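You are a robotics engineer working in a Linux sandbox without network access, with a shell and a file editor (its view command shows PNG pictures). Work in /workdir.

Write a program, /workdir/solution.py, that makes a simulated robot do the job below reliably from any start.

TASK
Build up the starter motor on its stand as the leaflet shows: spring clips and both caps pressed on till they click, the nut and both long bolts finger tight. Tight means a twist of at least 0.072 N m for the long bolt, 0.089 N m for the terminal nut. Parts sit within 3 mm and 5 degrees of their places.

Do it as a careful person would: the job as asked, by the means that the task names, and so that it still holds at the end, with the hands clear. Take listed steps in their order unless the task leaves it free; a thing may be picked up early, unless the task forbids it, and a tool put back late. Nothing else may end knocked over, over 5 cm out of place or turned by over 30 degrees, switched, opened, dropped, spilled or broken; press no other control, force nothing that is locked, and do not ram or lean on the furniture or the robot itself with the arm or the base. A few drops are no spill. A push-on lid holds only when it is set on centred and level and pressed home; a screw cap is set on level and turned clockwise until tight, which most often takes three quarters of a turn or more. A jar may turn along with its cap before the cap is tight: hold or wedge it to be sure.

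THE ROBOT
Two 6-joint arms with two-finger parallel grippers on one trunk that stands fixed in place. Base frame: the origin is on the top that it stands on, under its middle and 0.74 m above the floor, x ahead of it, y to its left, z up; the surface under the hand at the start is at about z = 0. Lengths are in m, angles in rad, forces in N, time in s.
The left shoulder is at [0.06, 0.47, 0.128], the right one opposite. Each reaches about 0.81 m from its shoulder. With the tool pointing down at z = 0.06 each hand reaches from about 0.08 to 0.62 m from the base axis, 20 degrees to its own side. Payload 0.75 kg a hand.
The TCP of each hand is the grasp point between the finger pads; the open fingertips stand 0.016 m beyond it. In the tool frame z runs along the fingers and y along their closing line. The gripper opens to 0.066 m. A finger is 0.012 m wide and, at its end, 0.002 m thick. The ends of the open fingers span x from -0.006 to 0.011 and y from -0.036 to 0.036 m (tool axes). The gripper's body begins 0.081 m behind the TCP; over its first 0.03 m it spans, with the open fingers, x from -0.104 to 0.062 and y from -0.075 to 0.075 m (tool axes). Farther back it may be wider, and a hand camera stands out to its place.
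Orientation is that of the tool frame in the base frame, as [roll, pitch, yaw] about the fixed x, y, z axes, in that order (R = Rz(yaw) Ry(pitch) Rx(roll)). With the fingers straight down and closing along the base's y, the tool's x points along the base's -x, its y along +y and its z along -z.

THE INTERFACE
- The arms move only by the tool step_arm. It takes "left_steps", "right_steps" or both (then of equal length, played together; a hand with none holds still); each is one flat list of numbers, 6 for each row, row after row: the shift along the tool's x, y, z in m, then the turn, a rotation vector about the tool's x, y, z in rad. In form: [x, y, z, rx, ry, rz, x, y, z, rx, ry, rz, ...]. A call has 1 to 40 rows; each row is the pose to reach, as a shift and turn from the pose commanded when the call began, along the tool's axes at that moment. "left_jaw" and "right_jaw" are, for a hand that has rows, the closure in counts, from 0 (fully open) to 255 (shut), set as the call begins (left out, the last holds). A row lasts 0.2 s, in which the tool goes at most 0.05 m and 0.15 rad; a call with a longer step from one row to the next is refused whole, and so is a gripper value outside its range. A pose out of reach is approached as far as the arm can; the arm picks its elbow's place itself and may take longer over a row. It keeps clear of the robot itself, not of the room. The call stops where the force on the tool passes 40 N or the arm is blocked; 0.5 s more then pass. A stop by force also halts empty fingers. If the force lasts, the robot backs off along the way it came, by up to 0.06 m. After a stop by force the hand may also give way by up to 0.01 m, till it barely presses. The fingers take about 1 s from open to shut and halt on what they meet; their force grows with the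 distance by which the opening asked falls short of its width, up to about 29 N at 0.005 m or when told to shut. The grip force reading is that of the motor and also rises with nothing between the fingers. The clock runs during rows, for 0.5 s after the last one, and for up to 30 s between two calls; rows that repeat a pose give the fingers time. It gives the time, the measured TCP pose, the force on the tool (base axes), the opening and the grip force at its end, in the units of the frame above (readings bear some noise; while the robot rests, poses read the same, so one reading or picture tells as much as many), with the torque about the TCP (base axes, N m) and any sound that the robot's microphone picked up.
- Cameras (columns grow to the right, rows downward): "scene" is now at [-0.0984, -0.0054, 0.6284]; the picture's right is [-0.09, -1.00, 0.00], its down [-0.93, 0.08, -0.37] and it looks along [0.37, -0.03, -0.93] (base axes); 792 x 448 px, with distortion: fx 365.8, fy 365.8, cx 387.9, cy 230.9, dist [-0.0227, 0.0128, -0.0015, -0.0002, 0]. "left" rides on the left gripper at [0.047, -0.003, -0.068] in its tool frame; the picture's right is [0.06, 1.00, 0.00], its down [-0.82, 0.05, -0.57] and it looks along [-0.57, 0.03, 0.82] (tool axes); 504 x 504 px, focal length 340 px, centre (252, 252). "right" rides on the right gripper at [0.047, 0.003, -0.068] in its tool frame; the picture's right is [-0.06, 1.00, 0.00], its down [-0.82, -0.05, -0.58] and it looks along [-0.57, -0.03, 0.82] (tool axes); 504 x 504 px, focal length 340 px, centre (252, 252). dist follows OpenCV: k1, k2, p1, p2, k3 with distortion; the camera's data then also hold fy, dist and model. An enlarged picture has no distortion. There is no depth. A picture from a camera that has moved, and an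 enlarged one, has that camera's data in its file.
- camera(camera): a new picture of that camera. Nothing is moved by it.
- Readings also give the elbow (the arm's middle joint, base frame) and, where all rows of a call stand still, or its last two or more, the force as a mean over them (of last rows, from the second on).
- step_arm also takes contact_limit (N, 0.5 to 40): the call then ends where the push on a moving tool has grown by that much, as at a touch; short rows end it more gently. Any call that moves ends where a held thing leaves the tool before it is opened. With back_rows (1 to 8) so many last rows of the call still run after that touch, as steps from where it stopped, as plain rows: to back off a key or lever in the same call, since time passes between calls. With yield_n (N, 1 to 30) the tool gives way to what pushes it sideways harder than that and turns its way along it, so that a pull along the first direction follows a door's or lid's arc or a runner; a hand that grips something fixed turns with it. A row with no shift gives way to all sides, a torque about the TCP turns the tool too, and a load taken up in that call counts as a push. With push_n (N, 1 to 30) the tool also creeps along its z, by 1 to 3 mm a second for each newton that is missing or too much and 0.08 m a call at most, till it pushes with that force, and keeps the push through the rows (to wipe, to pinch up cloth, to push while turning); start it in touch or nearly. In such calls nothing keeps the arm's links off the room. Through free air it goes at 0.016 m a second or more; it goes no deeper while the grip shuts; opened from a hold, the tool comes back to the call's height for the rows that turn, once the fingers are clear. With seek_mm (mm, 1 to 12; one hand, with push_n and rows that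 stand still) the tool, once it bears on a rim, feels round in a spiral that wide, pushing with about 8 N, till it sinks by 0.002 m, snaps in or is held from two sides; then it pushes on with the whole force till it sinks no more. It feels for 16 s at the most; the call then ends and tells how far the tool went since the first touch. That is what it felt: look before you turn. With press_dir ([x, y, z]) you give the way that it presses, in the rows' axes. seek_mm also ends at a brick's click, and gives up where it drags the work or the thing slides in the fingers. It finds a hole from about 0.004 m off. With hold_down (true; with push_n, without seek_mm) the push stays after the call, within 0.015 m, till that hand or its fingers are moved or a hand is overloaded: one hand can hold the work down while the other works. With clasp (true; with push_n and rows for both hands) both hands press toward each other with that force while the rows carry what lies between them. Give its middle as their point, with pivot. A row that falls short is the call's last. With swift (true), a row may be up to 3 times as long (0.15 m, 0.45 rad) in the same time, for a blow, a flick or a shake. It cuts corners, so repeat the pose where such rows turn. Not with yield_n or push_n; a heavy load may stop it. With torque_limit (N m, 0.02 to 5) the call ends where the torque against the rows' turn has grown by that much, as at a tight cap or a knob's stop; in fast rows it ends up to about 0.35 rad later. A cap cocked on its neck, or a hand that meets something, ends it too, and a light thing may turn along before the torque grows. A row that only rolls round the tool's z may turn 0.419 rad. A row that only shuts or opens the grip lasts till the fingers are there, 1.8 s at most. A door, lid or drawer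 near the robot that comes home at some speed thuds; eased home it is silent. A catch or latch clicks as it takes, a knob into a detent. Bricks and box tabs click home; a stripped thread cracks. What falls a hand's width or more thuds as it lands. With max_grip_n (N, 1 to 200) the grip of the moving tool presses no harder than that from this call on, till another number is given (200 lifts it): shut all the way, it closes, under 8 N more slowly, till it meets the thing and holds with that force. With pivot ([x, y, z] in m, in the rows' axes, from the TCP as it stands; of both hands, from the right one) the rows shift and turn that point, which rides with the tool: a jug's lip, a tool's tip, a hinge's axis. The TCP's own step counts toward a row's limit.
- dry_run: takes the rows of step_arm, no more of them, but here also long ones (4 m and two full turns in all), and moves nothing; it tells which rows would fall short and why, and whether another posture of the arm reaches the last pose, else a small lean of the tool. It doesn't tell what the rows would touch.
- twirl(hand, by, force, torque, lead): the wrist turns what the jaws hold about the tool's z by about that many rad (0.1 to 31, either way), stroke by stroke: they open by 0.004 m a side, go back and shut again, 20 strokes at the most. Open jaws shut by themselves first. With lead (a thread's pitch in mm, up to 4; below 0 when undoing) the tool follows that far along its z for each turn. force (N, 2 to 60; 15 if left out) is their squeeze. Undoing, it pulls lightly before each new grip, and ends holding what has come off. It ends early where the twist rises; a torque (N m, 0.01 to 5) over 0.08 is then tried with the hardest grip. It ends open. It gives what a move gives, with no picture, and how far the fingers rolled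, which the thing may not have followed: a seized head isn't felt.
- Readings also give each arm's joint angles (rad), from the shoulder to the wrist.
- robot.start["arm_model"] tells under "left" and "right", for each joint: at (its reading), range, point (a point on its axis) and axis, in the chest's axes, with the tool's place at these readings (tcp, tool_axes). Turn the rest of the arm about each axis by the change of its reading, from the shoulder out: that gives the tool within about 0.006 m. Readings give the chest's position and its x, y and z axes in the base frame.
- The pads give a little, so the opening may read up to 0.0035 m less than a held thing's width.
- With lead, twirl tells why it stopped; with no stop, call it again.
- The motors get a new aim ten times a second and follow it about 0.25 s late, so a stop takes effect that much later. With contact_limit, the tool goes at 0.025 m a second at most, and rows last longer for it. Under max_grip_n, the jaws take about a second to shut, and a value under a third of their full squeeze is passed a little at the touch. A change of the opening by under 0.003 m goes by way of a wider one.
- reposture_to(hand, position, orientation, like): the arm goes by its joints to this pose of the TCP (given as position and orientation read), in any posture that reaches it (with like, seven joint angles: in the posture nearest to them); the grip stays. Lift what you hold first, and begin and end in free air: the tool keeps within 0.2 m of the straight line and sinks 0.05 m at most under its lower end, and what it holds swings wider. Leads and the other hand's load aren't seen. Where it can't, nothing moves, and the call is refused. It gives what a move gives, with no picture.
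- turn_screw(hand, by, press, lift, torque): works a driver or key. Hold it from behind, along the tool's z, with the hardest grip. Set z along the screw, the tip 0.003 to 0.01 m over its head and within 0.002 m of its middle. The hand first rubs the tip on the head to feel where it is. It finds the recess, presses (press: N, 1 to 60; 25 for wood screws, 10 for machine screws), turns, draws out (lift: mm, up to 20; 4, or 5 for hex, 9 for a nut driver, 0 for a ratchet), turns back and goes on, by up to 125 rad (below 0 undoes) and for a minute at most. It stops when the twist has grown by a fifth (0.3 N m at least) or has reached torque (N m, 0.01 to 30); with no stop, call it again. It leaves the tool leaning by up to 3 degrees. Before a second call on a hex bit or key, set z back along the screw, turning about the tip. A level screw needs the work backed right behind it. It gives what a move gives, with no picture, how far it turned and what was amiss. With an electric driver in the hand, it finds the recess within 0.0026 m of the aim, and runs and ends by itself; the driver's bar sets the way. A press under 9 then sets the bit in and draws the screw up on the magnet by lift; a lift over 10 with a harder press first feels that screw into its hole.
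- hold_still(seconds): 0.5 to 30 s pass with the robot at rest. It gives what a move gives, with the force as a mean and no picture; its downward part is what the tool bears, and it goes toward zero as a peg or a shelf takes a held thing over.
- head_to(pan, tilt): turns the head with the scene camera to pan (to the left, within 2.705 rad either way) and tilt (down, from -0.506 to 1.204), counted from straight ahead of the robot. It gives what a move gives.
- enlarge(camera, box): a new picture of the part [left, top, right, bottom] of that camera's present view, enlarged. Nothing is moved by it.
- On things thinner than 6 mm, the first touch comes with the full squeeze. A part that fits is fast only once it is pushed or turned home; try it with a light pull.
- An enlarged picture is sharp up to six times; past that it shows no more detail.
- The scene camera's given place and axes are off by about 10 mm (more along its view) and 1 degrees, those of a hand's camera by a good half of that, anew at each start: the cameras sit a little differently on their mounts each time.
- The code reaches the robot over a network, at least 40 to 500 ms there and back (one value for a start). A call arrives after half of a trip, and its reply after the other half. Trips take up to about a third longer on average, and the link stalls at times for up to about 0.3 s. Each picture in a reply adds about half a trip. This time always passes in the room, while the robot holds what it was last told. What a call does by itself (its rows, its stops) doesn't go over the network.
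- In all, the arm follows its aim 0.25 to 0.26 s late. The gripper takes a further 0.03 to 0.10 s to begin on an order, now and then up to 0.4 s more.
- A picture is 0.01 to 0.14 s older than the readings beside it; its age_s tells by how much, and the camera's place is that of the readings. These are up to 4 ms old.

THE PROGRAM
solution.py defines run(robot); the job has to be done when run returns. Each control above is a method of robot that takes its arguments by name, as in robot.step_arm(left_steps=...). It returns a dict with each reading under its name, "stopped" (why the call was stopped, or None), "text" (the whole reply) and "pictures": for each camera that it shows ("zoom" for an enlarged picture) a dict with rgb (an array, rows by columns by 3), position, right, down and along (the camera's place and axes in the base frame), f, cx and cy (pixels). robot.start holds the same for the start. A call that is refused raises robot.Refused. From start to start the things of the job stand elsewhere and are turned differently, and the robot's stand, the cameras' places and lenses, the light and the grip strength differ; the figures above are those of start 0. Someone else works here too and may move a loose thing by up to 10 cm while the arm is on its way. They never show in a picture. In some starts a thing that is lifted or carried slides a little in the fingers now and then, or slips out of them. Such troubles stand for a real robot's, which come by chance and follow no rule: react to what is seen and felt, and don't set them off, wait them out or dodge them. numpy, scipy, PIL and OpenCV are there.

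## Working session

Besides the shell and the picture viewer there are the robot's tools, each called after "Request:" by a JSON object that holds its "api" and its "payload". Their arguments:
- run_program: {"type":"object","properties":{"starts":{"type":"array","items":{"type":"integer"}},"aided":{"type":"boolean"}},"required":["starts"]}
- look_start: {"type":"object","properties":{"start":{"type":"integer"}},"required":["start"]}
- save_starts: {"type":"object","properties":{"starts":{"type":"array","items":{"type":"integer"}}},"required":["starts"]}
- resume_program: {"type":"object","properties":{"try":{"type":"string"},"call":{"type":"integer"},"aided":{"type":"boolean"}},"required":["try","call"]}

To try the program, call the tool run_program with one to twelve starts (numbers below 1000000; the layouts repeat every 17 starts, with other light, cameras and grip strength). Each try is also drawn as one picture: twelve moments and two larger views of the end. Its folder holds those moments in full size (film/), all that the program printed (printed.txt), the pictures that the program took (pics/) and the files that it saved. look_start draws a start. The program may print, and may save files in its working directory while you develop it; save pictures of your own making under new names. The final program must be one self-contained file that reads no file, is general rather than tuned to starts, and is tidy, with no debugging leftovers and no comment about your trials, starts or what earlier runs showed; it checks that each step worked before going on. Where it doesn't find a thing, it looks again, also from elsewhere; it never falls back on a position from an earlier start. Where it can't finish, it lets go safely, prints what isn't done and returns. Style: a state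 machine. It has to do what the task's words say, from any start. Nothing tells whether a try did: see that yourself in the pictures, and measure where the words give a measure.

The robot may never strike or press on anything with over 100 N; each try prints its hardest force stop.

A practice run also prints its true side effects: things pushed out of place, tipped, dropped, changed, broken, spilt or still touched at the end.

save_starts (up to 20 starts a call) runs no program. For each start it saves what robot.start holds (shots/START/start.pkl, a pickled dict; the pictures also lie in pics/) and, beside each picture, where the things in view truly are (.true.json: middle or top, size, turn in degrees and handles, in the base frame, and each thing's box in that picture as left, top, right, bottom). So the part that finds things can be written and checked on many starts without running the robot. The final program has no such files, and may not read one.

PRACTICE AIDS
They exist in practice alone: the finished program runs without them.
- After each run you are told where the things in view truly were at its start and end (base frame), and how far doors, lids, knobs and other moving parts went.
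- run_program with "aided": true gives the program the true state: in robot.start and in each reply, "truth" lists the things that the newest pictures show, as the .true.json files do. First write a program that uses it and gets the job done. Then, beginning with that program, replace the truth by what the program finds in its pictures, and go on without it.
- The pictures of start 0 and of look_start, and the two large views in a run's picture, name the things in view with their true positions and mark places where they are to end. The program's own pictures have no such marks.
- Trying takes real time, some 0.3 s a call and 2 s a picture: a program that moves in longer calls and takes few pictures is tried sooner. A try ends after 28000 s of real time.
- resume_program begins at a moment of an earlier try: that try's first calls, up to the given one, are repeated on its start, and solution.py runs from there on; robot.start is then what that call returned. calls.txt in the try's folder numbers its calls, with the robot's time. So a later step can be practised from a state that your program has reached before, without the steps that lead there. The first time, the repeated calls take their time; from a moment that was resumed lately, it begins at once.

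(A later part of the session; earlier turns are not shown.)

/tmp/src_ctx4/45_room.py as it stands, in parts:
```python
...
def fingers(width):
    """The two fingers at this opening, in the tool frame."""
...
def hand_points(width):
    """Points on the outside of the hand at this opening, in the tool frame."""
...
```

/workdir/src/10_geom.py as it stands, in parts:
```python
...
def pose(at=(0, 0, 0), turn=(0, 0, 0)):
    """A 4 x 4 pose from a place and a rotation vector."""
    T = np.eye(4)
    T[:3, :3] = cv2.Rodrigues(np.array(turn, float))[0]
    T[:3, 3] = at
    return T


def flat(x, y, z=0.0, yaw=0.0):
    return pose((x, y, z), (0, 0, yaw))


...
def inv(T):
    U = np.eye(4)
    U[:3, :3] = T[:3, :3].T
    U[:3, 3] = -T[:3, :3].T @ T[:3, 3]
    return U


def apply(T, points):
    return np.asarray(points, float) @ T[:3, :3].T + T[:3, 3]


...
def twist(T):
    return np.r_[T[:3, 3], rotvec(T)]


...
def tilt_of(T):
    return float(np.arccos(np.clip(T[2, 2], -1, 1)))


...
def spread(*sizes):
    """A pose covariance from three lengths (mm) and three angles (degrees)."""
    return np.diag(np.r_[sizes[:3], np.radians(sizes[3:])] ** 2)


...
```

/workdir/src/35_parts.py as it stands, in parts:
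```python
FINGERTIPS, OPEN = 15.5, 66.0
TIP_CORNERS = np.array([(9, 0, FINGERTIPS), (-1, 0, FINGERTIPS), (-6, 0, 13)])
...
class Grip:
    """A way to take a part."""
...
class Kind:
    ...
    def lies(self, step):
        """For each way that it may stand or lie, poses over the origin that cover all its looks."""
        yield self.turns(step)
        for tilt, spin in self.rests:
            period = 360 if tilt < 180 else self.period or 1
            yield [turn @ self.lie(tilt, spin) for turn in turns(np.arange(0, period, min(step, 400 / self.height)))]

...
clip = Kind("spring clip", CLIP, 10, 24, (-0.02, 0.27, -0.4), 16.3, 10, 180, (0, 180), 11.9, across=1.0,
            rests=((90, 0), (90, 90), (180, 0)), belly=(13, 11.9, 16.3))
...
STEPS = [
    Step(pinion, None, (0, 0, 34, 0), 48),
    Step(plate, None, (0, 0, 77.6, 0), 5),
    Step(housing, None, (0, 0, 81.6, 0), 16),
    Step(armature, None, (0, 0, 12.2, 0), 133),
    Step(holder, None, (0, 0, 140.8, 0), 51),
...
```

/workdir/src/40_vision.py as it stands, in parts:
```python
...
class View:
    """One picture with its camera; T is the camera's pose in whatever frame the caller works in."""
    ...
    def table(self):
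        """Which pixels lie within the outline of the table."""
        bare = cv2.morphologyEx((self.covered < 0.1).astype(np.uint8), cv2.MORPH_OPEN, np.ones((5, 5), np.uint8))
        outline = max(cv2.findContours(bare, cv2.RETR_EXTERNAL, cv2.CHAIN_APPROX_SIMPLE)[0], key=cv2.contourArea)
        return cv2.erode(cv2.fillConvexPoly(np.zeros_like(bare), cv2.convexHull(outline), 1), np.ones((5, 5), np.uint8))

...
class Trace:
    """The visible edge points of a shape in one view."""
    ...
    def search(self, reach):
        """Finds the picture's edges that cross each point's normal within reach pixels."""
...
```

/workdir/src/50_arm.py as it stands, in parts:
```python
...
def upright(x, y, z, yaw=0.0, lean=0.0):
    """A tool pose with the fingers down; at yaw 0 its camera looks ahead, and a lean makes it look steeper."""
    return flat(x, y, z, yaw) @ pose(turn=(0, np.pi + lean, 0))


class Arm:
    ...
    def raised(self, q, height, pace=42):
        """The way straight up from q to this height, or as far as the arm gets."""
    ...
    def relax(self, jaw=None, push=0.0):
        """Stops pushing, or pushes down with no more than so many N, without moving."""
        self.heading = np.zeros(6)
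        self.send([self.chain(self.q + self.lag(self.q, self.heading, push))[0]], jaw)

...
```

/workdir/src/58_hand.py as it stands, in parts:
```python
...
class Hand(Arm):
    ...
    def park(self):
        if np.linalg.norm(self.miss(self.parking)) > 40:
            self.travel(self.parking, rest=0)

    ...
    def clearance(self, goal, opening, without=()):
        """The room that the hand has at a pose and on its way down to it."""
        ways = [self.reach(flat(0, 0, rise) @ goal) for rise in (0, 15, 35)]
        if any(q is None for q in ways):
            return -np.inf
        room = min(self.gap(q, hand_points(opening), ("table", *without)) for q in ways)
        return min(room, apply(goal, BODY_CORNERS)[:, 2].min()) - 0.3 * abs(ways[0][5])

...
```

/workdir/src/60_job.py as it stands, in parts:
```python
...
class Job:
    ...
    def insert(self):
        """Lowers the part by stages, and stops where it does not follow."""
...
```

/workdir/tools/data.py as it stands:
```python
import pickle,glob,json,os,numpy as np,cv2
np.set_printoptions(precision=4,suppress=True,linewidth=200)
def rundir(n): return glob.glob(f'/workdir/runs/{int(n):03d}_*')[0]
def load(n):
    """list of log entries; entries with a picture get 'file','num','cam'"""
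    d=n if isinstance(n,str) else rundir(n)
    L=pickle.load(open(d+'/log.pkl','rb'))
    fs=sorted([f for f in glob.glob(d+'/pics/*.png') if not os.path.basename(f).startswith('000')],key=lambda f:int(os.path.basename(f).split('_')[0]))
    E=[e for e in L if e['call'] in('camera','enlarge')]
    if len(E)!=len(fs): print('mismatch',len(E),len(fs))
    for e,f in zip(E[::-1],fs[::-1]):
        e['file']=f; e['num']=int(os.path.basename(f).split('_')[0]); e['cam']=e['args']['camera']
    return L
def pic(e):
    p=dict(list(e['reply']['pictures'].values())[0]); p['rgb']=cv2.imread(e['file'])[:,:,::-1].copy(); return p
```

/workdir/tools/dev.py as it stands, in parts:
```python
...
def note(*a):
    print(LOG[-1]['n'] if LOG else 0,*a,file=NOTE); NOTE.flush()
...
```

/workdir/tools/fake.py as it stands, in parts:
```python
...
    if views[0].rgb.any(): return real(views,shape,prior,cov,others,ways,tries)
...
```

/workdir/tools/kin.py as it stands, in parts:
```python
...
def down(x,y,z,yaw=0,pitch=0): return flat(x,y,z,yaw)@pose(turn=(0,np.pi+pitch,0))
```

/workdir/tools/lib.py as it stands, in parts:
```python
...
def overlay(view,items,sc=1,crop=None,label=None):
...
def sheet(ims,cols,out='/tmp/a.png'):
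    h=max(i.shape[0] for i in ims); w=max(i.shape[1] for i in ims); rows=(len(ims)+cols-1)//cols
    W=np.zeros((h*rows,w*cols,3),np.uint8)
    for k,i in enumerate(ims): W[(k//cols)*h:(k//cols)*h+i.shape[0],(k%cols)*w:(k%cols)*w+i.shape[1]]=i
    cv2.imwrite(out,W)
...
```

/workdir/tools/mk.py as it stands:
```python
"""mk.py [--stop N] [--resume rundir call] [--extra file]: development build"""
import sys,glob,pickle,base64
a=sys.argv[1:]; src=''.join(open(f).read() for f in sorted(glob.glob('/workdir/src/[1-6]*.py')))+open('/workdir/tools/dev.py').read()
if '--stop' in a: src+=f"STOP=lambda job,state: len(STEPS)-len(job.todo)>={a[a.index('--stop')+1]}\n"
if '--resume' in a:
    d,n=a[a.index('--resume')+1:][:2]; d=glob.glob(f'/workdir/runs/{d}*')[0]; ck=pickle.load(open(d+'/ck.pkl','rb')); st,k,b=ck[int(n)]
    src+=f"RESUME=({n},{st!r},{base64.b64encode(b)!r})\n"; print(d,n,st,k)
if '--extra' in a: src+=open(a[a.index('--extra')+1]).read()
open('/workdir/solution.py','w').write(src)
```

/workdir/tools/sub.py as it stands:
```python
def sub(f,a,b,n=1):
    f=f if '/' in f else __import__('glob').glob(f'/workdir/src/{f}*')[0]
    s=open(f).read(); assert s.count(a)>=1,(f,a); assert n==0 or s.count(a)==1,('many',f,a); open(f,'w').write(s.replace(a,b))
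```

```bash
cd /workdir && cat /tmp/x_g.py; cat /tmp/x_tip.py; cat tools/dev.py; cat tools/fake.py; head -c 3000 runs/024_start2/printed.txt
```

```text
def run(robot):
    job=Job(Rec(robot)); job.prepare(); hand=job.hands['right']
    def dry(poses):
        steps=np.array([twist(inv(hand.command)@T) for T in poses])*(.001,.001,.001,1,1,1)
        t=job.robot.dry_run(right_steps=steps.ravel().tolist())['text']
        m=re.search(r"fall short: row ([\d, ]+)",t); rows=[int(x)-1 for x in re.findall(r'\d+',m[1])] if m else []
        return ''.join('X' if i in rows else '.' for i in range(len(poses)))
    def at(r,z,lean,roll,b=1.2): return flat(60,-470,0,b)@upright(r,0,z,roll,lean)
    hand.follow(hand.route(hand.reach(at(150,120,0.3,0)),66),2,66)
    rs=list(range(140,108,-2))
    for b in np.radians(range(0,181,15)):
        note(round(np.degrees(b)),dry([at(150,150,0.3,0,b)]+[at(r,40,0.3,0,b) for r in rs]),dry([at(150,150,0.3,0,b)]+[at(r,20,0.3,0,b) for r in rs]))
    ok=dry([at(r,40,0.3,0) for r in rs]); r=rs[ok.index('X')-1]+1; note(ok,r)
    hand.send([at(140,100,0.3,0),at(140,40,0.3,0)]+[at(x,40,0.3,0) for x in np.linspace(138,r,6)]); hand.send([hand.command]*2)
    try:
        hand.send([hand.command],8); hand.send([hand.command])
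        note('stay',dry([hand.command]),'up',dry([at(r,40+k,0.3,0) for k in range(2,70,4)]),'out',dry([at(r+k,40,0.3,0) for k in range(1,12)]),'slant',dry([at(r+k/4,40+k,0.3,0) for k in range(4,50,4)]),'jump',dry([at(r+10,70,0.3,0)]))
        hand.send([at(r+k/3,40+k,0.3,0) for k in (10,20,30)]); note('done',hand.tool[:3,3],hand.command[:3,3])
    except Trouble as t: note(t)
    save()

def run(robot):
    job=Job(Rec(robot))
    def until(state,*stops):
        while state.__name__ not in stops:
            checkpoint(job,state); state=state()
        return state
    try:
        until(job.prepare,'choose'); hand=job.hands['right']; job.use(hand)
        def aim(part):
            job.part=part; job.failures=0; job.todo=[s for s in STEPS if s.kind is part.kind][:1]
            if job.step.on: job.best_turn=lambda h,hold:(0,0)
        def tip(part,cross):
            aim(part); hand=job.hand; job.grip=job.best_grip(False)
            if cross: 
                gs=[g for g in part.kind.grips(part.T,False) if g.span[0]==part.kind.length and g.merit>1.9]
                job.grip=max(gs,key=lambda g:hand.clearance(part.T@g.T,g.opening,(part,)))
            if job.grip is None: return
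            until(job.approach,'bring','set_down')
            U=upright(0,0,0,0,-0.85); U[2,3]=3-min(apply(U@hand.hold,part.kind.outside)[:,2].min(),apply(U,TIP_CORNERS)[:,2].min(),apply(U,BODY_CORNERS)[:,2].min()-8)
            spots=[flat(*at)@t@U for at in job.table.free_places(hand.sign)[:6] for t in turns(range(0,360,30))]
            goal=next(g for g in sorted(spots,key=lambda g:-hand.clearance(g,30)) if hand.allowed(g))
            hand.travel(flat(0,0,20)@goal); hand.lower(goal); hand.let_go(20); hand.rise(40); job.table.loose.append(part)
            at=part.kind.ground(part.T)[:3,3]
            for yaw,lean in((0.8,0),(2.0,0.5)):
                hand.travel(upright(*at[:2],60,yaw*-hand.sign,lean),36); v=hand.picture(); note('TIPPED',part.kind.name,at,truth_of(job,part.T)); FITS.append(dict(n=LOG[-1]['n'],what='tip',name=part.kind.name,cam=v.T.copy(),at=at))
        far=lambda p:np.hypot(p.T[0,3]-60,p.T[1,3]+470)
        for part in sorted(job.table.loose,key=far)[:2]:
            if far(part)<145:
                note('NEAR',part.kind.name,round(far(part))); aim(part)
                try: until(job.plan,'bring','set_down'); until(job.set_down,'plan')
                except Trouble as t:
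                    note('trouble',t); hand.carry(None); hand.let_go(10); hand.rise(50)
        for kind,cross in((nut,0),(brush,0),(brush,1),(clip,0),(clip,1),(red_cap,0),(pinion,0)):
            parts=[p for p in job.table.loose if p.kind is kind and tilt_of(p.T)<0.3]
            if kind is pinion: job.use(job.hands['left'])
            try: tip(max(parts,key=lambda p:min(far(p),200)+job.table.room.gap(p.T[None,:3,3]+(0,0,10),(p,'table'))),cross)
            except Trouble as t:
                note('trouble',t); job.hand.carry(None); job.hand.let_go(10); job.hand.rise(50)
        job.finish(); job.table.overview(); job.todo=list(STEPS); job.__dict__.pop('best_turn'); job.part=None; job.failures=0; checkpoint(job,job.survey)
    except Exception: note(traceback.format_exc()); print(traceback.format_exc()[-600:])
    finally: save()
_ck=checkpoint
def checkpoint(job,state):
    b=job.__dict__.pop('best_turn',None); _ck(job,state)
    if b: job.best_turn=b


# ---------------------------------------------------------------- development only
import pickle, time, traceback, io, base64, zlib
np.set_printoptions(precision=1,suppress=True,linewidth=200)
LOG=[]; FITS=[]; SERVO=[]; CK={}; NOTE=open('note.txt','w'); CTX={'job':None,'t':0}
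NAMES={id(v):k for k,v in list(globals().items()) if isinstance(v,(Shape,Kind))}
def note(*a):
    print(LOG[-1]['n'] if LOG else 0,*a,file=NOTE); NOTE.flush()
def tw(T):
    t=twist(T); return np.r_[t[:3],np.degrees(t[3:])].round(2)
class Rec:
    def __init__(s,robot,n=0): s.r=robot; s.start=robot.start; s.n=n; s.Refused=robot.Refused; s.keep('start',{},robot.start)
    def keep(s,name,k,r):
        e={a:b for a,b in r.items() if a not in('pictures','arm_model')}
        e['pictures']={c:{a:b for a,b in p.items() if a!='rgb'} for c,p in r.get('pictures',{}).items()}
        CTX['t']=r.get('time_s',CTX['t'])
        if 'truth' in r: CTX['truth']=r['truth']
        LOG.append(dict(n=s.n,call=name,args=dict(k),reply=e,wall=time.time()))
    def __getattr__(s,name):
        def f(**k):
            s.n+=1
            r=getattr(s.r,name)(**k); s.keep(name,k,r)
            if r.get('stopped'): note('STOPPED',name,r['stopped'])
            odd=[l for l in r.get('text','').splitlines() if not l.startswith(('stopped','left_','right_','time_s','chest','head pan','left joints','right joints','stops so','every row','taken'))]
            if odd and name not in('camera','enlarge','dry_run'): note('  said:',' | '.join(odd)[:400])
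            return r
        return f
def fmt(x):
    if isinstance(x,np.ndarray): return str(tw(x) if x.shape==(4,4) else x)
    if isinstance(x,(float,np.floating)): return f'{x:.1f}'
    if isinstance(x,list): return str([getattr(k,'name',k) for k in x])
    return str(x)
def truth_of(job,T):
    """nearest true thing, in the stand's frame of this run"""
    if not CTX.get('truth'): return ''
    W=job.table.stand@inv(flat(185.5,5))
    t=min(CTX['truth'],key=lambda t:np.linalg.norm(apply(W,(t['centre'][0]*1e3,t['centre'][1]*1e3,t['foot_top_z'][0]*1e3))-T[:3,3]))
    return f"TRUE {t['name'][-8:]} {np.array(t['centre'][:2])*1e3-(185.5,5)} z{[round(1e3*z) for z in t['foot_top_z']]} yaw {t['yaw']} tilt {t['tilt']}"
def log(what,who,*a):
    if what in('sight','held','fingers'):
        view,shape,fit,others=a; nm=NAMES.get(id(shape),'fingers' if what=='fingers' else 'motor')
        FITS.append(dict(n=LOG[-1]['n'],what=what,name=nm,cam=view.T.copy(),shape=shape if nm in('motor','fingers') else None,fit=dict(fit.__dict__),others=[(NAMES.get(id(o),who.width),U,g) for o,U,g in others]))
        if FITS[-1]['shape'] is not None: FITS[-1]['shape']=dict(shape.__dict__)
        d=inv(fit.prior)@fit.T
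        note('   ',what,nm,round(fit.score,2),fit.count,tw(d),'±',np.sqrt(np.diag(fit.doubt))[:5]*[1,1,1,57,57] if fit.doubt is not None else '')
    elif what=='lies':
        view,kind,fits=a; note('    lies',*[f"{round(np.degrees(tilt_of(f.T)))}/{round(np.degrees(np.arctan2(f.T[1,2],f.T[0,2])))}:{f.score:.2f}x{f.count}" for f in fits])
    elif what=='follow':
        start,path,push,rest,moved=a; SERVO.append(dict(n=LOG[-1]['n'],side=who.side,start=start,path=np.array(path),push=push,rest=rest,moved=moved,heading=who.heading.copy(),q=who.q.copy(),qc=who.solve(who.command,who.q),load=who.loads(who.q),part=who.part.kind.name if who.part else None,rise=who.chain(who.q)[2][2],trim=who.trim.copy()))
    elif what=='verify':
        seat,T,seen=a; S=who.table.stand
        note(' ',what,'felt',tw(inv(flat(*seat[:3,3]))@T@inv(flat(0,0,0,yaw_of(seat)))),'seen',None if seen is None else tw(inv(flat(*seat[:3,3]))@seen@inv(flat(0,0,0,yaw_of(seat)))),truth_of(who,T))
    elif what=='part':
        note(' ',what,tw(inv(a[0])@a[1]),(inv(who.table.stand)@a[1])[:3,3],round(np.degrees(yaw_of(a[1]))),truth_of(who,a[1]))
    else: note(' ',what,*map(fmt,a))
class Pk(pickle.Pickler):
    def persistent_id(s,o):
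        if isinstance(o,Rec): return ('robot',0)
        if isinstance(o,type) and globals().get(o.__name__) is o: return ('name',o.__name__)
        if isinstance(o,(Kind,Shape)) and id(o) in NAMES: return ('name',NAMES[id(o)])
        if isinstance(o,Step): return ('step',STEPS.index(o))
def checkpoint(job,state):
    b=io.BytesIO(); Pk(b).dump(job); CK[job.robot.n]=(state.__name__,len(STEPS)-len(job.todo),zlib.compress(b.getvalue()))
    note(f"[{CTX['t']:.0f}s]",state.__name__.upper(),job.todo[0].kind.name if job.todo and state.__name__=='choose' else '')
    if STOP(job,state.__name__): raise SystemExit
    if state.__name__=='choose': save()
def save(): pickle.dump(LOG,open('log.pkl','wb')); pickle.dump(SERVO,open('servo.pkl','wb')); pickle.dump(FITS,open('fits.pkl','wb')); pickle.dump(CK,open('ck.pkl','wb'))
def restore(blob,robot):
    class Un(pickle.Unpickler):
        def persistent_load(s,p): return robot if p[0]=='robot' else STEPS[p[1]] if p[0]=='step' else globals()[p[1]]
    return Un(io.BytesIO(zlib.decompress(blob))).load()
def run(robot):
    try:
        if RESUME:
            n,state,blob=RESUME; job=restore(base64.b64decode(blob),Rec(robot,n)); HOOK(job); job.run(getattr(job,state))
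        else:
            job=Job(Rec(robot)); HOOK(job); job.run(job.prepare)
    except SystemExit: pass
    except Exception: note(traceback.format_exc()); print(traceback.format_exc()[-600:])
    finally: save()
RESUME=None
STOP=lambda job,state: False
HOOK=lambda job: None
"""kinematic stand-in for dry-running the job offline (reach errors, typos): fake.py START"""
import sys,pickle,json,numpy as np,os,time
sys.path.insert(0,'/workdir'); sys.path.insert(0,'/workdir/tools'); N=int(sys.argv[1]); os.makedirs(f'/tmp/fake{N}',exist_ok=True); os.chdir(f'/tmp/fake{N}')
from data import load,pic
import solution as S
from scipy.spatial.transform import Rotation
real=S.locate
def locate(views,shape,prior,cov,others=(),ways=(np.eye(4),),tries=3):
    if views[0].rgb.any(): return real(views,shape,prior,cov,others,ways,tries)
    t=S.Trace(views[0],shape,prior,others); return S.Fit(prior,prior,0.8 if len(t.index)>5 else 0,len(t.index),prior,S.spread(.2,.2,.2,.2,.2,.2))
S.locate=locate
S.HOOK=lambda job: globals().update(JOB=job)
class F:
    Refused=RuntimeError
    def __init__(s):
        s.start=pickle.load(open(f'/workdir/shots/{N}/start.pkl','rb')); s.pics=[pic(e) for e in load(f'/workdir/runs/011_start{N}') if 'file' in e]; s.k=0
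        s.A={h:S.Arm(s,h,None) for h in('left','right')}; s.r=dict(s.start); s.cmd={h:a.command for h,a in s.A.items()}; s.r['time_s']=0
    def step_arm(s,**k):
        for h,a in s.A.items():
            if h+'_steps' in k:
                st=np.reshape(k[h+'_steps'],(-1,6)); d=np.diff(np.vstack([np.zeros(6),st]),axis=0)
                assert len(st)<=40 and np.linalg.norm(d[:,:3],axis=1).max()<=.05 and np.linalg.norm(d[:,3:],axis=1).max()<=(.15 if st[:,:5].any() else .419),'row too long'
                for r in st:
                    T=s.cmd[h]@S.pose(r[:3]*1e3,r[3:]); q=a.solve(T,a.q); a.q=a.q if q is None else q
                s.cmd[h]=T; H=JOB.hands[h]; a.q=a.q-H.lag(a.q,H.heading); s.r['text']='heard: snap'; s.r['stopped']='torque' if 'torque_limit' in k and np.random.rand()<.4 else None; s.r[h+'_wrist_torque']=[0,0,.22]; T=a.chain(a.q)[0]; s.r['time_s']+=0.8+0.2*len(st)
                s.r[h+'_position']=T[:3,3]/1e3; s.r[h+'_orientation']=Rotation.from_matrix(T[:3,:3]).as_euler('xyz'); s.r[h+'_joint angles']=np.insert(a.q,2,0)
                if h+'_jaw' in k: s.r[h+'_width']=max(0.066*(1-k[h+'_jaw']/255),(JOB.grip.span[0] if JOB.grip and JOB.part and not JOB.step.torque else JOB.part.kind.width if JOB.part else 0)/1e3)
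        return dict(s.r,pictures={})
    def camera(s,camera,name=None):
        if camera=='scene': p=s.pics[s.k%3]; s.k+=1
        else:
            p=dict(s.start['pictures'][camera]); a=s.A[camera]; T=a.chain(a.q)[0]@a.lens; p.update(position=T[:3,3]/1e3,right=T[:3,0],down=T[:3,1],along=T[:3,2]); p['rgb']=p['rgb']*0
        s.r['time_s']+=0.5
        return dict(stopped=None,text='',pictures={name or camera:p})
    def enlarge(s,camera,box): return s.camera(camera,'zoom')
    def dry_run(s,**k): return dict(stopped=None,text='every row is in reach')
    def reposture_to(s,hand,position,orientation,like): s.cmd[hand]=S.pose(np.array(position)*1e3,Rotation.from_euler('xyz',orientation).as_rotvec()); return dict(s.r,stopped=None,pictures={})
    def __getattr__(s,n): return lambda **k: dict(s.r,pictures={})
t=time.time(); S.run(F()); print(len(S.LOG),'calls',round(time.time()-t),'s')
```

```bash
cd /workdir && cat > /tmp/e1.py <<'EOF'
import sys; sys.path.insert(0,'/workdir/tools')
from sub import sub
# gentler descents, higher crossings
sub('50','''up, down = self.raised(self.q, height), self.raised(end, height)''','''up, down = self.raised(self.q, height), self.raised(end, height, 24)''')
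sub('50','''return up + across + (down[-2::-1] + [end] if down else [])''','''return up + across + (down[-2::-1] + [0.3 * down[0] + 0.7 * end, end] if down else [])''')
sub('50','CROSSING = 75.0 ','CROSSING = 92.0 ')
# guard model
sub('45','''def hand_points(width):
    """Points on the outside of the hand at this opening, in the tool frame."""''','''def hand_points(width, pads=True):
    """Points on the outside of the hand at this opening, in the tool frame."""''')
sub('45','''np.clip(-0.6 - 0.36 * back, -25, -6)''','''np.clip(-0.6 - 0.36 * back, -25, -6 * pads)''')
sub('58','''    def allowed(self, goal):
        """Whether the robot's own guard lets the hand down to this pose."""
        return''','''    def leeway(self, goal, opening):
        """About how far the hand stays outside the zone that the robot's own guard keeps round the arm's foot."""
        x, y, z = (apply(goal, hand_points(opening, False)) - (*self.pivots[0, :2], 88)).T
        return float(np.maximum(np.hypot(x, y) - 112.5, z).min())

    def allowed(self, goal, opening=None):
        """Whether that guard lets the hand down to this pose; it goes by the fingers' present opening."""
        if opening and self.leeway(goal, opening) < 15 and abs(self.width - opening) > 3:
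            self.park()
            self.relax(opening)
        return''')
sub('35','''        grips = []
        for lean in (0,) if self.lean else (0, -0.2, 0.2, -0.4, 0.4, -0.6, 0.6, -0.8)[:8 if awkward else 5]:
            for turn, span in ways:
                U = upright(0, self.aside, 0, 0, self.lean + lean) @ pose((-self.across, 0, -FINGERTIPS))
                U = flat(0, 0, self.tips - apply(U, TIP_CORNERS)[:, 2].min(), np.radians(turn)) @ U
                width = np.abs(U[:2, 1]) @ (self.length, self.width) if self.length else self.width
                final = abs(lean) < 0.5 and not (self.length and (lean or turn % 180))
                grips += [Grip(U, span, min(width + spare, OPEN), spare / 5 - 10 * abs(lean) - 3 * (span[0] != span[1]), final)
                          for spare in (20, 10)]
        return grips
''','''        leans = (0,) if self.lean else (0, -0.2, 0.2, -0.4, 0.4, -0.6, 0.6, -0.8)[:8 if awkward else 5]
        shifts = (0, 5, -5) if awkward and self.radius < 15 and not self.lean else (0,)
        grips = []
        for lean, shift, (turn, span) in product(leans, shifts, ways):
            U = upright(0, self.aside, 0, 0, self.lean + lean) @ pose((-self.across - shift, 0, -FINGERTIPS))
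            U = flat(0, 0, self.tips - apply(U, TIP_CORNERS)[:, 2].min(), np.radians(turn)) @ U
            width = np.abs(U[:2, 1]) @ (self.length, self.width) if self.length else self.width
            merit = -10 * abs(lean) - 3 * (span[0] != span[1]) - abs(shift)
            final = abs(lean) < 0.5 and not shift and not (self.length and (lean or turn % 180))
            grips += [Grip(U, span, min(round(width + spare), OPEN), merit + min(spare, 20) / 5, final)
                      for spare in (20, 10, 60)[2 * bool(shift):2 + awkward]]
        return grips
''')
sub('10','from functools import cached_property, lru_cache\n','from functools import cached_property, lru_cache\nfrom itertools import product\n')
sub('60','''        grips = part.kind.grips(part.T, awkward)
        for grip in grips:
            room = hand.clearance(part.T @ grip.T, grip.opening, (part,))
            grip.merit += min(room, 8 + room / 10) - 6 * (not grip.final)
''','''        grips = part.kind.grips(part.T, awkward)
        for grip in grips:
            goal = part.T @ grip.T
            leeway = hand.leeway(goal, grip.opening)
            room = hand.clearance(goal, grip.opening, (part,)) if leeway > -5 else -np.inf
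            failed = sum(np.linalg.norm(twist(inv(T) @ goal) * (1, 1, 1, 40, 40, 40)) < 6 for T in self.tried)
            grip.merit += min(room, 8 + room / 10) + 2 * min(0, leeway - 4) - 6 * (not grip.final) - 3 * failed
''')
sub('60','hand.allowed(part.T @ grip.T):','hand.allowed(part.T @ grip.T, grip.opening):')
sub('60','self.todo, self.failures = list(STEPS), 0','self.todo, self.failures, self.tried = list(STEPS), 0, []')
sub('60','self.part, self.failures, self.table.clicks = None, 0, 0','self.part, self.grip, self.failures, self.tried, self.table.clicks = None, None, 0, [], 0')
sub('60','''        at_motor = np.linalg.norm((hand.tool - self.table.stand)[:2, 3]) < 110
''','''        at_motor = np.linalg.norm((hand.tool - self.table.stand)[:2, 3]) < 110
        if self.grip:
            self.tried.append(self.part.T @ self.grip.T)
''')
EOF
python /tmp/e1.py && python tools/mk.py && cat tools/surv.py && cat tools/show.py && cat tools/lib.py tools/ck.py
```

```text
"""survey check on stored pictures: surv.py rundir..."""
import sys; sys.path.insert(0,'/workdir/tools')
from lib import *
import json,re
log=lambda *a:None
class R:
    def __init__(s,d): s.pics=[pic(e) for e in load(d) if 'file' in e and e['cam']=='scene'][:3]; s.k=0
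    def camera(s,camera,name='scene'): s.k+=1; return dict(pictures={name:s.pics[(s.k-1)%3]})
    def enlarge(s,camera,box): return s.camera(camera,'zoom')
real=Table.sightings; M={}
def sightings(self,view,kind,count):
    f=real(self,view,kind,count); M.setdefault(kind,[]).extend(f); return f
Table.sightings=sightings
for a in sys.argv[1:]:
  for d in sorted(glob.glob(f'/workdir/runs/{a}*')):
    M.clear(); t=Table(R(d)); miss=t.survey([s.kind for s in STEPS]); N=int(re.search(r'start(\d+)',d)[1])%17
    th=json.load(open(f'/workdir/shots/{N}/pics/000_scene.true.json'))['things']
    err=[(round(min(np.linalg.norm(np.array(x['centre'][:2])*1e3-p.T[:2,3]) for p in t.loose if p.kind.name in x['name']),1),x['name']) for x in th if any(p.kind.name in x['name'] for p in t.loose)]
    good=[];bad=[]
    for p in t.loose:
        ms=[m for m,k,T in M.get(p.kind,[]) if np.linalg.norm((T-p.T)[:2,3])<4]
        if ms: good.append((round(max(ms),2),p.kind.name))
    for k,f in M.items():
        bad+=[(round(m,2),k.name,[p.kind.name for p in t.loose if np.linalg.norm((T-p.T)[:2,3])<20]) for m,k,T in f if not any(p.kind is k and np.linalg.norm((T-p.T)[:2,3])<4 for p in t.loose)]
    print(d[-12:],'miss',[k.name for k in miss],'err',max(err),'weak',[(float(a),b) for a,b in sorted(good)[:2]],'false',[(float(a),b,c) for a,b,c in sorted(bad)[::-1][:2]])
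"""show.py run calls... [--sc 2] [--crop 400] [--only NAME] [--raw]: pictures with the fits drawn in"""
import sys; sys.path.insert(0,'/workdir/tools')
from lib import *
def opt(a,name,default,f=float):
    if name in a: i=a.index(name); v=f(a[i+1]); del a[i:i+2]; return v
    return default
def shape_of(f):
    if f['shape'] is not None: s=Shape(); s.__dict__.update(f['shape']); return s
    return globals()[f['name']]
def others_of(f): return [(globals()[o] if isinstance(o,str) else fingers(o),U,g) for o,U,g in f['others']]
def fits(d): return pickle.load(open(d+'/fits.pkl','rb'))
def rd(r): return glob.glob(f'/workdir/runs/{r}*')[0]
if __name__=='__main__':
    a=sys.argv[1:]; sc=opt(a,'--sc',1.0); crop=opt(a,'--crop',None,int); only=opt(a,'--only',None,str); cols=opt(a,'--cols',3,int); raw='--raw' in a; a=[x for x in a if x!='--raw']
    ims=[]
    for x in a:
        if '_' in x: d=rd(x); L={e['n']:e for e in load(d)}; F=fits(d); continue
        n=int(x); v=View(pic(L[n])); ff=[f for f in F if f['n']==n and (only is None or f['name']==only)]
        im=cv2.resize(v.rgb[:,:,::-1],None,fx=sc,fy=sc,interpolation=cv2.INTER_CUBIC).copy(); c=None
        for k,f in enumerate(ff):
            v.T=f['cam']; t=Trace(v,shape_of(f),f['fit']['T'],others_of(f))
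            if c is None and len(t.pixels): c=t.pixels.mean(0)*sc
            for p in t.pixels*(not raw):
                q=np.round((p+0.5)*sc-0.5).astype(int); im[q[1]:q[1]+1+(sc>1.9),q[0]:q[0]+1+(sc>1.9)]=[(0,255,255),(255,0,255),(255,255,0),(0,255,0)][k%4]
        if crop:
            c=np.array([252,270])*sc if c is None else c; x0,y0=np.clip(c-crop/2,0,np.array(im.shape[1::-1])-crop).astype(int); im=im[y0:y0+crop,x0:x0+crop].copy()
        cv2.putText(im,str(n),(3,14),0,0.45,(255,255,255),1); ims.append(im)
    sheet(ims,min(cols,len(ims)))
"""offline access to the sources"""
import glob,sys
sys.path.insert(0,'/workdir/tools')
from data import *
for _f in sorted(glob.glob('/workdir/src/[0-6]*.py')):
    exec(compile(open(_f).read(),_f,'exec'))
def overlay(view,items,sc=1,crop=None,label=None):
    im=cv2.resize(view.rgb[:,:,::-1],None,fx=sc,fy=sc,interpolation=cv2.INTER_CUBIC).copy()
    cols=[(0,255,255),(255,0,255),(255,255,0),(0,255,0),(0,128,255)]
    allp=[]
    for k,it in enumerate(items):
        sh,T=it[:2]; t=Trace(view,sh,T,it[2] if len(it)>2 else ())
        for p in t.pixels:
            q=(p+0.5)*sc-0.5; x,y=int(round(q[0])),int(round(q[1])); im[y:y+1+(sc>1.9),x:x+1+(sc>1.9)]=cols[k%5]
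        allp.append(t.pixels)
    if crop is not None:
        c=(np.vstack(allp[:1]).mean(0)*sc).astype(int) if len(allp[0]) else np.array(im.shape[1::-1])//2
        x=int(np.clip(c[0]-crop//2,0,max(0,im.shape[1]-crop))); y=int(np.clip(c[1]-crop//2,0,max(0,im.shape[0]-crop))); im=im[y:y+crop,x:x+crop].copy()
    if label: cv2.putText(im,str(label),(3,14),0,0.45,(255,255,255),1)
    return im
def sheet(ims,cols,out='/tmp/a.png'):
    h=max(i.shape[0] for i in ims); w=max(i.shape[1] for i in ims); rows=(len(ims)+cols-1)//cols
    W=np.zeros((h*rows,w*cols,3),np.uint8)
    for k,i in enumerate(ims): W[(k//cols)*h:(k//cols)*h+i.shape[0],(k%cols)*w:(k%cols)*w+i.shape[1]]=i
    cv2.imwrite(out,W)
def tw(T): 
    t=twist(T); return np.r_[t[:3],np.degrees(t[3:])].round(2)
"""load a checkpoint offline"""
import sys,os; sys.path.insert(0,'/workdir/tools')
from lib import *
import io,zlib
def job_at(run,n):
    d=glob.glob(f'/workdir/runs/{run}*')[0]; st,k,b=pickle.load(open(d+'/ck.pkl','rb'))[n]
    class Un(pickle.Unpickler):
        def persistent_load(s,p): return None if p[0]=='robot' else STEPS[p[1]] if p[0]=='step' else globals()[p[1]]
    return Un(io.BytesIO(zlib.decompress(b))).load()
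```

```bash
cd /workdir && for d in 022a_start1 022_start12 022_start13 022_start16; do echo == $d; grep -h "TIPPED" runs/$d/note.txt | cut -c1-170; done; python - <<'EOF'
import sys; sys.path.insert(0,'/workdir/tools')
from lib import *
L=load('/workdir/runs/022_start13')
print([ (e['n'],e['cam']) for e in L if 'file' in e][-8:])
print([k for k in L[-1]['reply']] if 'reply' in L[-1] else L[-1].keys())
EOF
cat tools/data.py
```

```text
== 022a_start1
107 TIPPED terminal nut [ 130.2 -259.9    0. ] TRUE er brush [ -21.5 -307. ] z[0, 16] yaw -46.0 tilt 0
109 TIPPED terminal nut [ 130.2 -259.9    0. ] TRUE er brush [ -21.5 -307. ] z[0, 16] yaw -46.0 tilt 0
128 TIPPED brush [  54.4 -211.4    0. ] TRUE er brush [-137.5 -219. ] z[0, 12] yaw 29.0 tilt 90
130 TIPPED brush [  54.4 -211.4    0. ] TRUE er brush [-137.5 -219. ] z[0, 12] yaw 29.0 tilt 90
176 TIPPED spring clip [  88.6 -305.3    0. ] TRUE ing clip [ -97.5 -308. ] z[0, 12] yaw -26.0 tilt 90
178 TIPPED spring clip [  88.6 -305.3    0. ] TRUE ing clip [ -97.5 -308. ] z[0, 12] yaw -26.0 tilt 90
197 TIPPED spring clip [ 150.1 -165.6    0. ] TRUE ing clip [ -39.5 -166. ] z[0, 16] yaw 56.0 tilt 90
199 TIPPED spring clip [ 150.1 -165.6    0. ] TRUE ing clip [ -39.5 -166. ] z[0, 16] yaw 56.0 tilt 90
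218 TIPPED red cap [  90.9 -139.8    0. ] TRUE ing clip [ -39.5 -166. ] z[0, 16] yaw 56.0 tilt 90
253 TIPPED drive pinion [ 88.5 205.9   0. ] TRUE e pinion [-100.5  200. ] z[-12, 50] yaw -155.0 tilt 66
255 TIPPED drive pinion [ 88.5 205.9   0. ] TRUE e pinion [-100.5  200. ] z[-12, 50] yaw -155.0 tilt 66
== 022_start12
48 TIPPED terminal nut [  88.8 -220.1    0. ] TRUE er brush [ -60.5 -191. ] z[0, 16] yaw -114.0 tilt 0
50 TIPPED terminal nut [  88.8 -220.1    0. ] TRUE er brush [ -60.5 -191. ] z[0, 16] yaw -114.0 tilt 0
90 TIPPED brush [  95.4 -160.7    0. ] TRUE er brush [ -91.5 -166. ] z[0, 8] yaw 90.0 tilt 90
92 TIPPED brush [  95.4 -160.7    0. ] TRUE er brush [ -91.5 -166. ] z[0, 8] yaw 90.0 tilt 90
111 TIPPED spring clip [ 147.3 -255.1    0. ] TRUE ing clip [ -40.5 -262. ] z[0, 12] yaw 30.0 tilt 90
113 TIPPED spring clip [ 147.3 -255.1    0. ] TRUE ing clip [ -40.5 -262. ] z[0, 12] yaw 30.0 tilt 90
131 TIPPED spring clip [ 170.1 -159.8    0. ] TRUE ing clip [ -20.5 -165. ] z[0, 16] yaw 90.0 tilt 90
158 TIPPED red cap [  69.1 -279.9    0. ] TRUE ing clip [ -40.5 -262. ] z[0, 12] yaw 30.0 tilt 90
160 TIPPED red cap [  69.1 -279.9    0. ] TRUE ing clip [ -40.5 -262. ] z[0, 12] yaw 30.0 tilt 90
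191 TIPPED drive pinion [ 90.7 207.2   0. ] TRUE e pinion [-96.5 204. ] z[-15, 54] yaw 166.0 tilt 67
193 TIPPED drive pinion [ 90.7 207.2   0. ] TRUE e pinion [-96.5 204. ] z[-15, 54] yaw 166.0 tilt 67
== 022_start13
141 TIPPED brush [ 151.  -165.5    0. ] TRUE er brush [ -30.5 -172. ] z[0, 8] yaw -120.0 tilt 90
143 TIPPED brush [ 151.  -165.5    0. ] TRUE er brush [ -30.5 -172. ] z[0, 8] yaw -120.0 tilt 90
183 TIPPED spring clip [ 108.  -174.6    0. ] TRUE ing clip [ -79.5 -180. ] z[0, 12] yaw 26.0 tilt 90
185 TIPPED spring clip [ 108.  -174.6    0. ] TRUE ing clip [ -79.5 -180. ] z[0, 12] yaw 26.0 tilt 90
203 TIPPED spring clip [  31.7 -216.5    0. ] TRUE ing clip [-149.5 -225. ] z[0, 16] yaw -117.0 tilt 90
205 TIPPED spring clip [  31.7 -216.5    0. ] TRUE ing clip [-149.5 -225. ] z[0, 16] yaw -117.0 tilt 90
224 TIPPED red cap [ 249.3 -160.3    0. ] TRUE er brush [ -30.5 -172. ] z[0, 8] yaw -120.0 tilt 90
259 TIPPED drive pinion [208.7 205.9   0. ] TRUE e pinion [ 23.5 202. ] z[-12, 50] yaw -89.0 tilt 66
261 TIPPED drive pinion [208.7 205.9   0. ] TRUE e pinion [ 23.5 202. ] z[-12, 50] yaw -89.0 tilt 66
== 022_start16
83 TIPPED terminal nut [  76.1 -192.3    0. ] TRUE er brush [ -49.5 -184. ] z[0, 16] yaw -124.0 tilt 0
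85 TIPPED terminal nut [  76.1 -192.3    0. ] TRUE er brush [ -49.5 -184. ] z[0, 16] yaw -124.0 tilt 0
105 TIPPED brush [ 172.3 -194.1    0. ] TRUE er brush [ -13.5 -202. ] z[0, 12] yaw -151.0 tilt 90
107 TIPPED brush [ 172.3 -194.1    0. ] TRUE er brush [ -13.5 -202. ] z[0, 12] yaw -151.0 tilt 90
126 TIPPED brush [ 191.4 -286.5    0. ] TRUE er brush [   7.5 -293. ] z[0, 8] yaw 60.0 tilt 90
128 TIPPED brush [ 191.4 -286.5    0. ] TRUE er brush [   7.5 -293. ] z[0, 8] yaw 60.0 tilt 90
150 TIPPED spring clip [ 144.4 -307.8    0. ] TRUE ing clip [ -42.5 -311. ] z[0, 12] yaw 121.0 tilt 90
152 TIPPED spring clip [ 144.4 -307.8    0. ] TRUE ing clip [ -42.5 -311. ] z[0, 12] yaw 121.0 tilt 90
170 TIPPED spring clip [  21.1 -172.1    0. ] TRUE ing clip [-162.5 -180. ] z[0, 16] yaw -1.0 tilt 90
172 TIPPED spring clip [  21.1 -172.1    0. ] TRUE ing clip [-162.5 -180. ] z[0, 16] yaw -1.0 tilt 90
191 TIPPED red cap [ 109.4 -258.9    0. ] TRUE ing clip [ -42.5 -311. ] z[0, 12] yaw 121.0 tilt 90
193 TIPPED red cap [ 109.4 -258.9    0. ] TRUE ing clip [ -42.5 -311. ] z[0, 12] yaw 121.0 tilt 90
225 TIPPED drive pinion [218.7 201.8   0. ] TRUE e pinion [ 31.5 196. ] z[-15, 54] yaw -162.0 tilt 67
227 TIPPED drive pinion [218.7 201.8   0. ] TRUE e pinion [ 31.5 196. ] z[-15, 54] yaw -162.0 tilt 67
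[(240, 'left'), (243, 'left'), (249, 'left'), (259, 'left'), (261, 'left'), (263, 'scene'), (264, 'scene'), (265, 'scene')]
['stopped', 'text', '1.75 times; it has an f, cx and cy of its own', 'truth', 'pictures']
import pickle,glob,json,os,numpy as np,cv2
np.set_printoptions(precision=4,suppress=True,linewidth=200)
def rundir(n): return glob.glob(f'/workdir/runs/{int(n):03d}_*')[0]
def load(n):
    """list of log entries; entries with a picture get 'file','num','cam'"""
    d=n if isinstance(n,str) else rundir(n)
    L=pickle.load(open(d+'/log.pkl','rb'))
    fs=sorted([f for f in glob.glob(d+'/pics/*.png') if not os.path.basename(f).startswith('000')],key=lambda f:int(os.path.basename(f).split('_')[0]))
    E=[e for e in L if e['call'] in('camera','enlarge')]
    if len(E)!=len(fs): print('mismatch',len(E),len(fs))
    for e,f in zip(E[::-1],fs[::-1]):
        e['file']=f; e['num']=int(os.path.basename(f).split('_')[0]); e['cam']=e['args']['camera']
    return L
def pic(e):
    p=dict(list(e['reply']['pictures'].values())[0]); p['rgb']=cv2.imread(e['file'])[:,:,::-1].copy(); return p
```

```bash
cd /workdir && cat > tools/tips.py <<'EOF'
"""tips.py [name]: hypothesis test on the pictures of tipped parts"""
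import sys; sys.path.insert(0,'/workdir/tools')
from lib import *
import re
log=lambda *a:None
KINDS={k.name:k for k in (pinion,nut,brush,clip,red_cap)}
def cases():
    for r in ('022a_start1','022_start12','022_start13','022_start16'):
        d='/workdir/runs/'+r; L={e['n']:e for e in load(d)}; notes=open(d+'/note.txt').read()
        for f in pickle.load(open(d+'/fits.pkl','rb')):
            if f['what']=='tip':
                v=View(pic(L[f['n']]),f['cam']); m=re.search(rf"^{f['n']} TIPPED.*TRUE (.{{8}}).* z\[(.*?)\] yaw (\S+) tilt (\S+)",notes,re.M)
                yield r[-2:],f['n'],KINDS[f['name']],v,f['at'],(m[2],m[3],m[4]) if m[1] in f['name'] or 'brush' in f['name'] else None
if __name__=='__main__':
    ims=[]; raw='--raw' in sys.argv
    for r,n,kind,v,at,tr in cases():
        if len(sys.argv)>1 and sys.argv[1] not in kind.name: continue
        off=2+kind.height/5
        fits=[locate([v],kind.shape,flat(*at),spread(off,off,1,1,1,8),[(fingers(36),v.T@inv(pose((47,3,-68))),0)][:0],ways,5) for ways in kind.lies(10)]
        best=max(fits,key=lambda f:f.evidence)
        flip=locate([v],kind.shape,best.T@pose((0,0,kind.height/2))@pose(turn=(np.pi,0,0))@pose((0,0,-kind.height/2+0.25)),spread(.5,.5,.5,1,1,1))
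        print(r,n,kind.name,tr,*[f"{'*' if f is best else ''}{round(np.degrees(tilt_of(f.T)))}/{round(np.degrees(np.arctan2(f.T[1,2],f.T[0,2])))}:{f.score:.2f}x{f.count}" for f in fits],f'flip {flip.score:.2f}x{flip.count}')
        sc=4 if kind.height<30 else 1.6
        im=overlay(v,[(kind.shape,best.T)],sc,260,f'{r} {n}')
        if raw:
            t=Trace(v,kind.shape,best.T); c=(t.pixels.mean(0)*sc).astype(int); I=cv2.resize(v.rgb[:,:,::-1],None,fx=sc,fy=sc,interpolation=cv2.INTER_CUBIC); x,y=np.clip(c-130,0,I.shape[0]-260); im=np.vstack([im,I[y:y+260,x:x+260]])
        ims.append(im)
    sheet(ims[:12 if raw else 24],6)
EOF
python tools/tips.py brush --raw
```

```text
t1 128 brush ('0, 12', '29.0', '90') 1/-140:0.47x147 *90/-150:0.61x147 91/-150:0.37x147 178/39:0.47x147 flip 0.60x147
t1 130 brush ('0, 12', '29.0', '90') 3/-66:0.65x70 *90/30:0.74x88 90/30:0.55x98 177/114:0.65x70 flip 0.74x88
12 90 brush ('0, 8', '90.0', '90') 1/-78:0.33x147 91/-180:0.42x147 *88/-179:0.66x147 179/102:0.33x147 flip 0.66x147
12 92 brush ('0, 8', '90.0', '90') 0/2:0.48x54 90/-179:0.51x66 *90/-179:0.70x76 180/-178:0.48x54 flip 0.70x76
13 141 brush ('0, 8', '-120.0', '90') 2/143:0.42x147 92/150:0.49x147 *90/-30:0.64x147 178/-37:0.42x147 flip 0.65x147
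13 143 brush ('0, 8', '-120.0', '90') 3/-120:0.55x65 90/-29:0.57x88 *90/150:0.74x98 177/60:0.55x65 flip 0.60x98
16 105 brush ('0, 12', '-151.0', '90') 2/-40:0.70x148 *91/-148:0.75x148 92/-148:0.43x148 178/140:0.70x148 flip 0.76x148
16 107 brush ('0, 12', '-151.0', '90') 4/-65:0.70x70 *90/30:0.77x88 90/31:0.51x98 176/118:0.71x70 flip 0.78x88
16 126 brush ('0, 8', '60.0', '90') 4/119:0.49x147 92/149:0.57x147 *92/149:0.69x147 176/-61:0.49x147 flip 0.72x147
16 128 brush ('0, 8', '60.0', '90') 2/-93:0.61x81 90/-29:0.64x99 *91/150:0.69x114 178/87:0.61x81 flip 0.73x114
```

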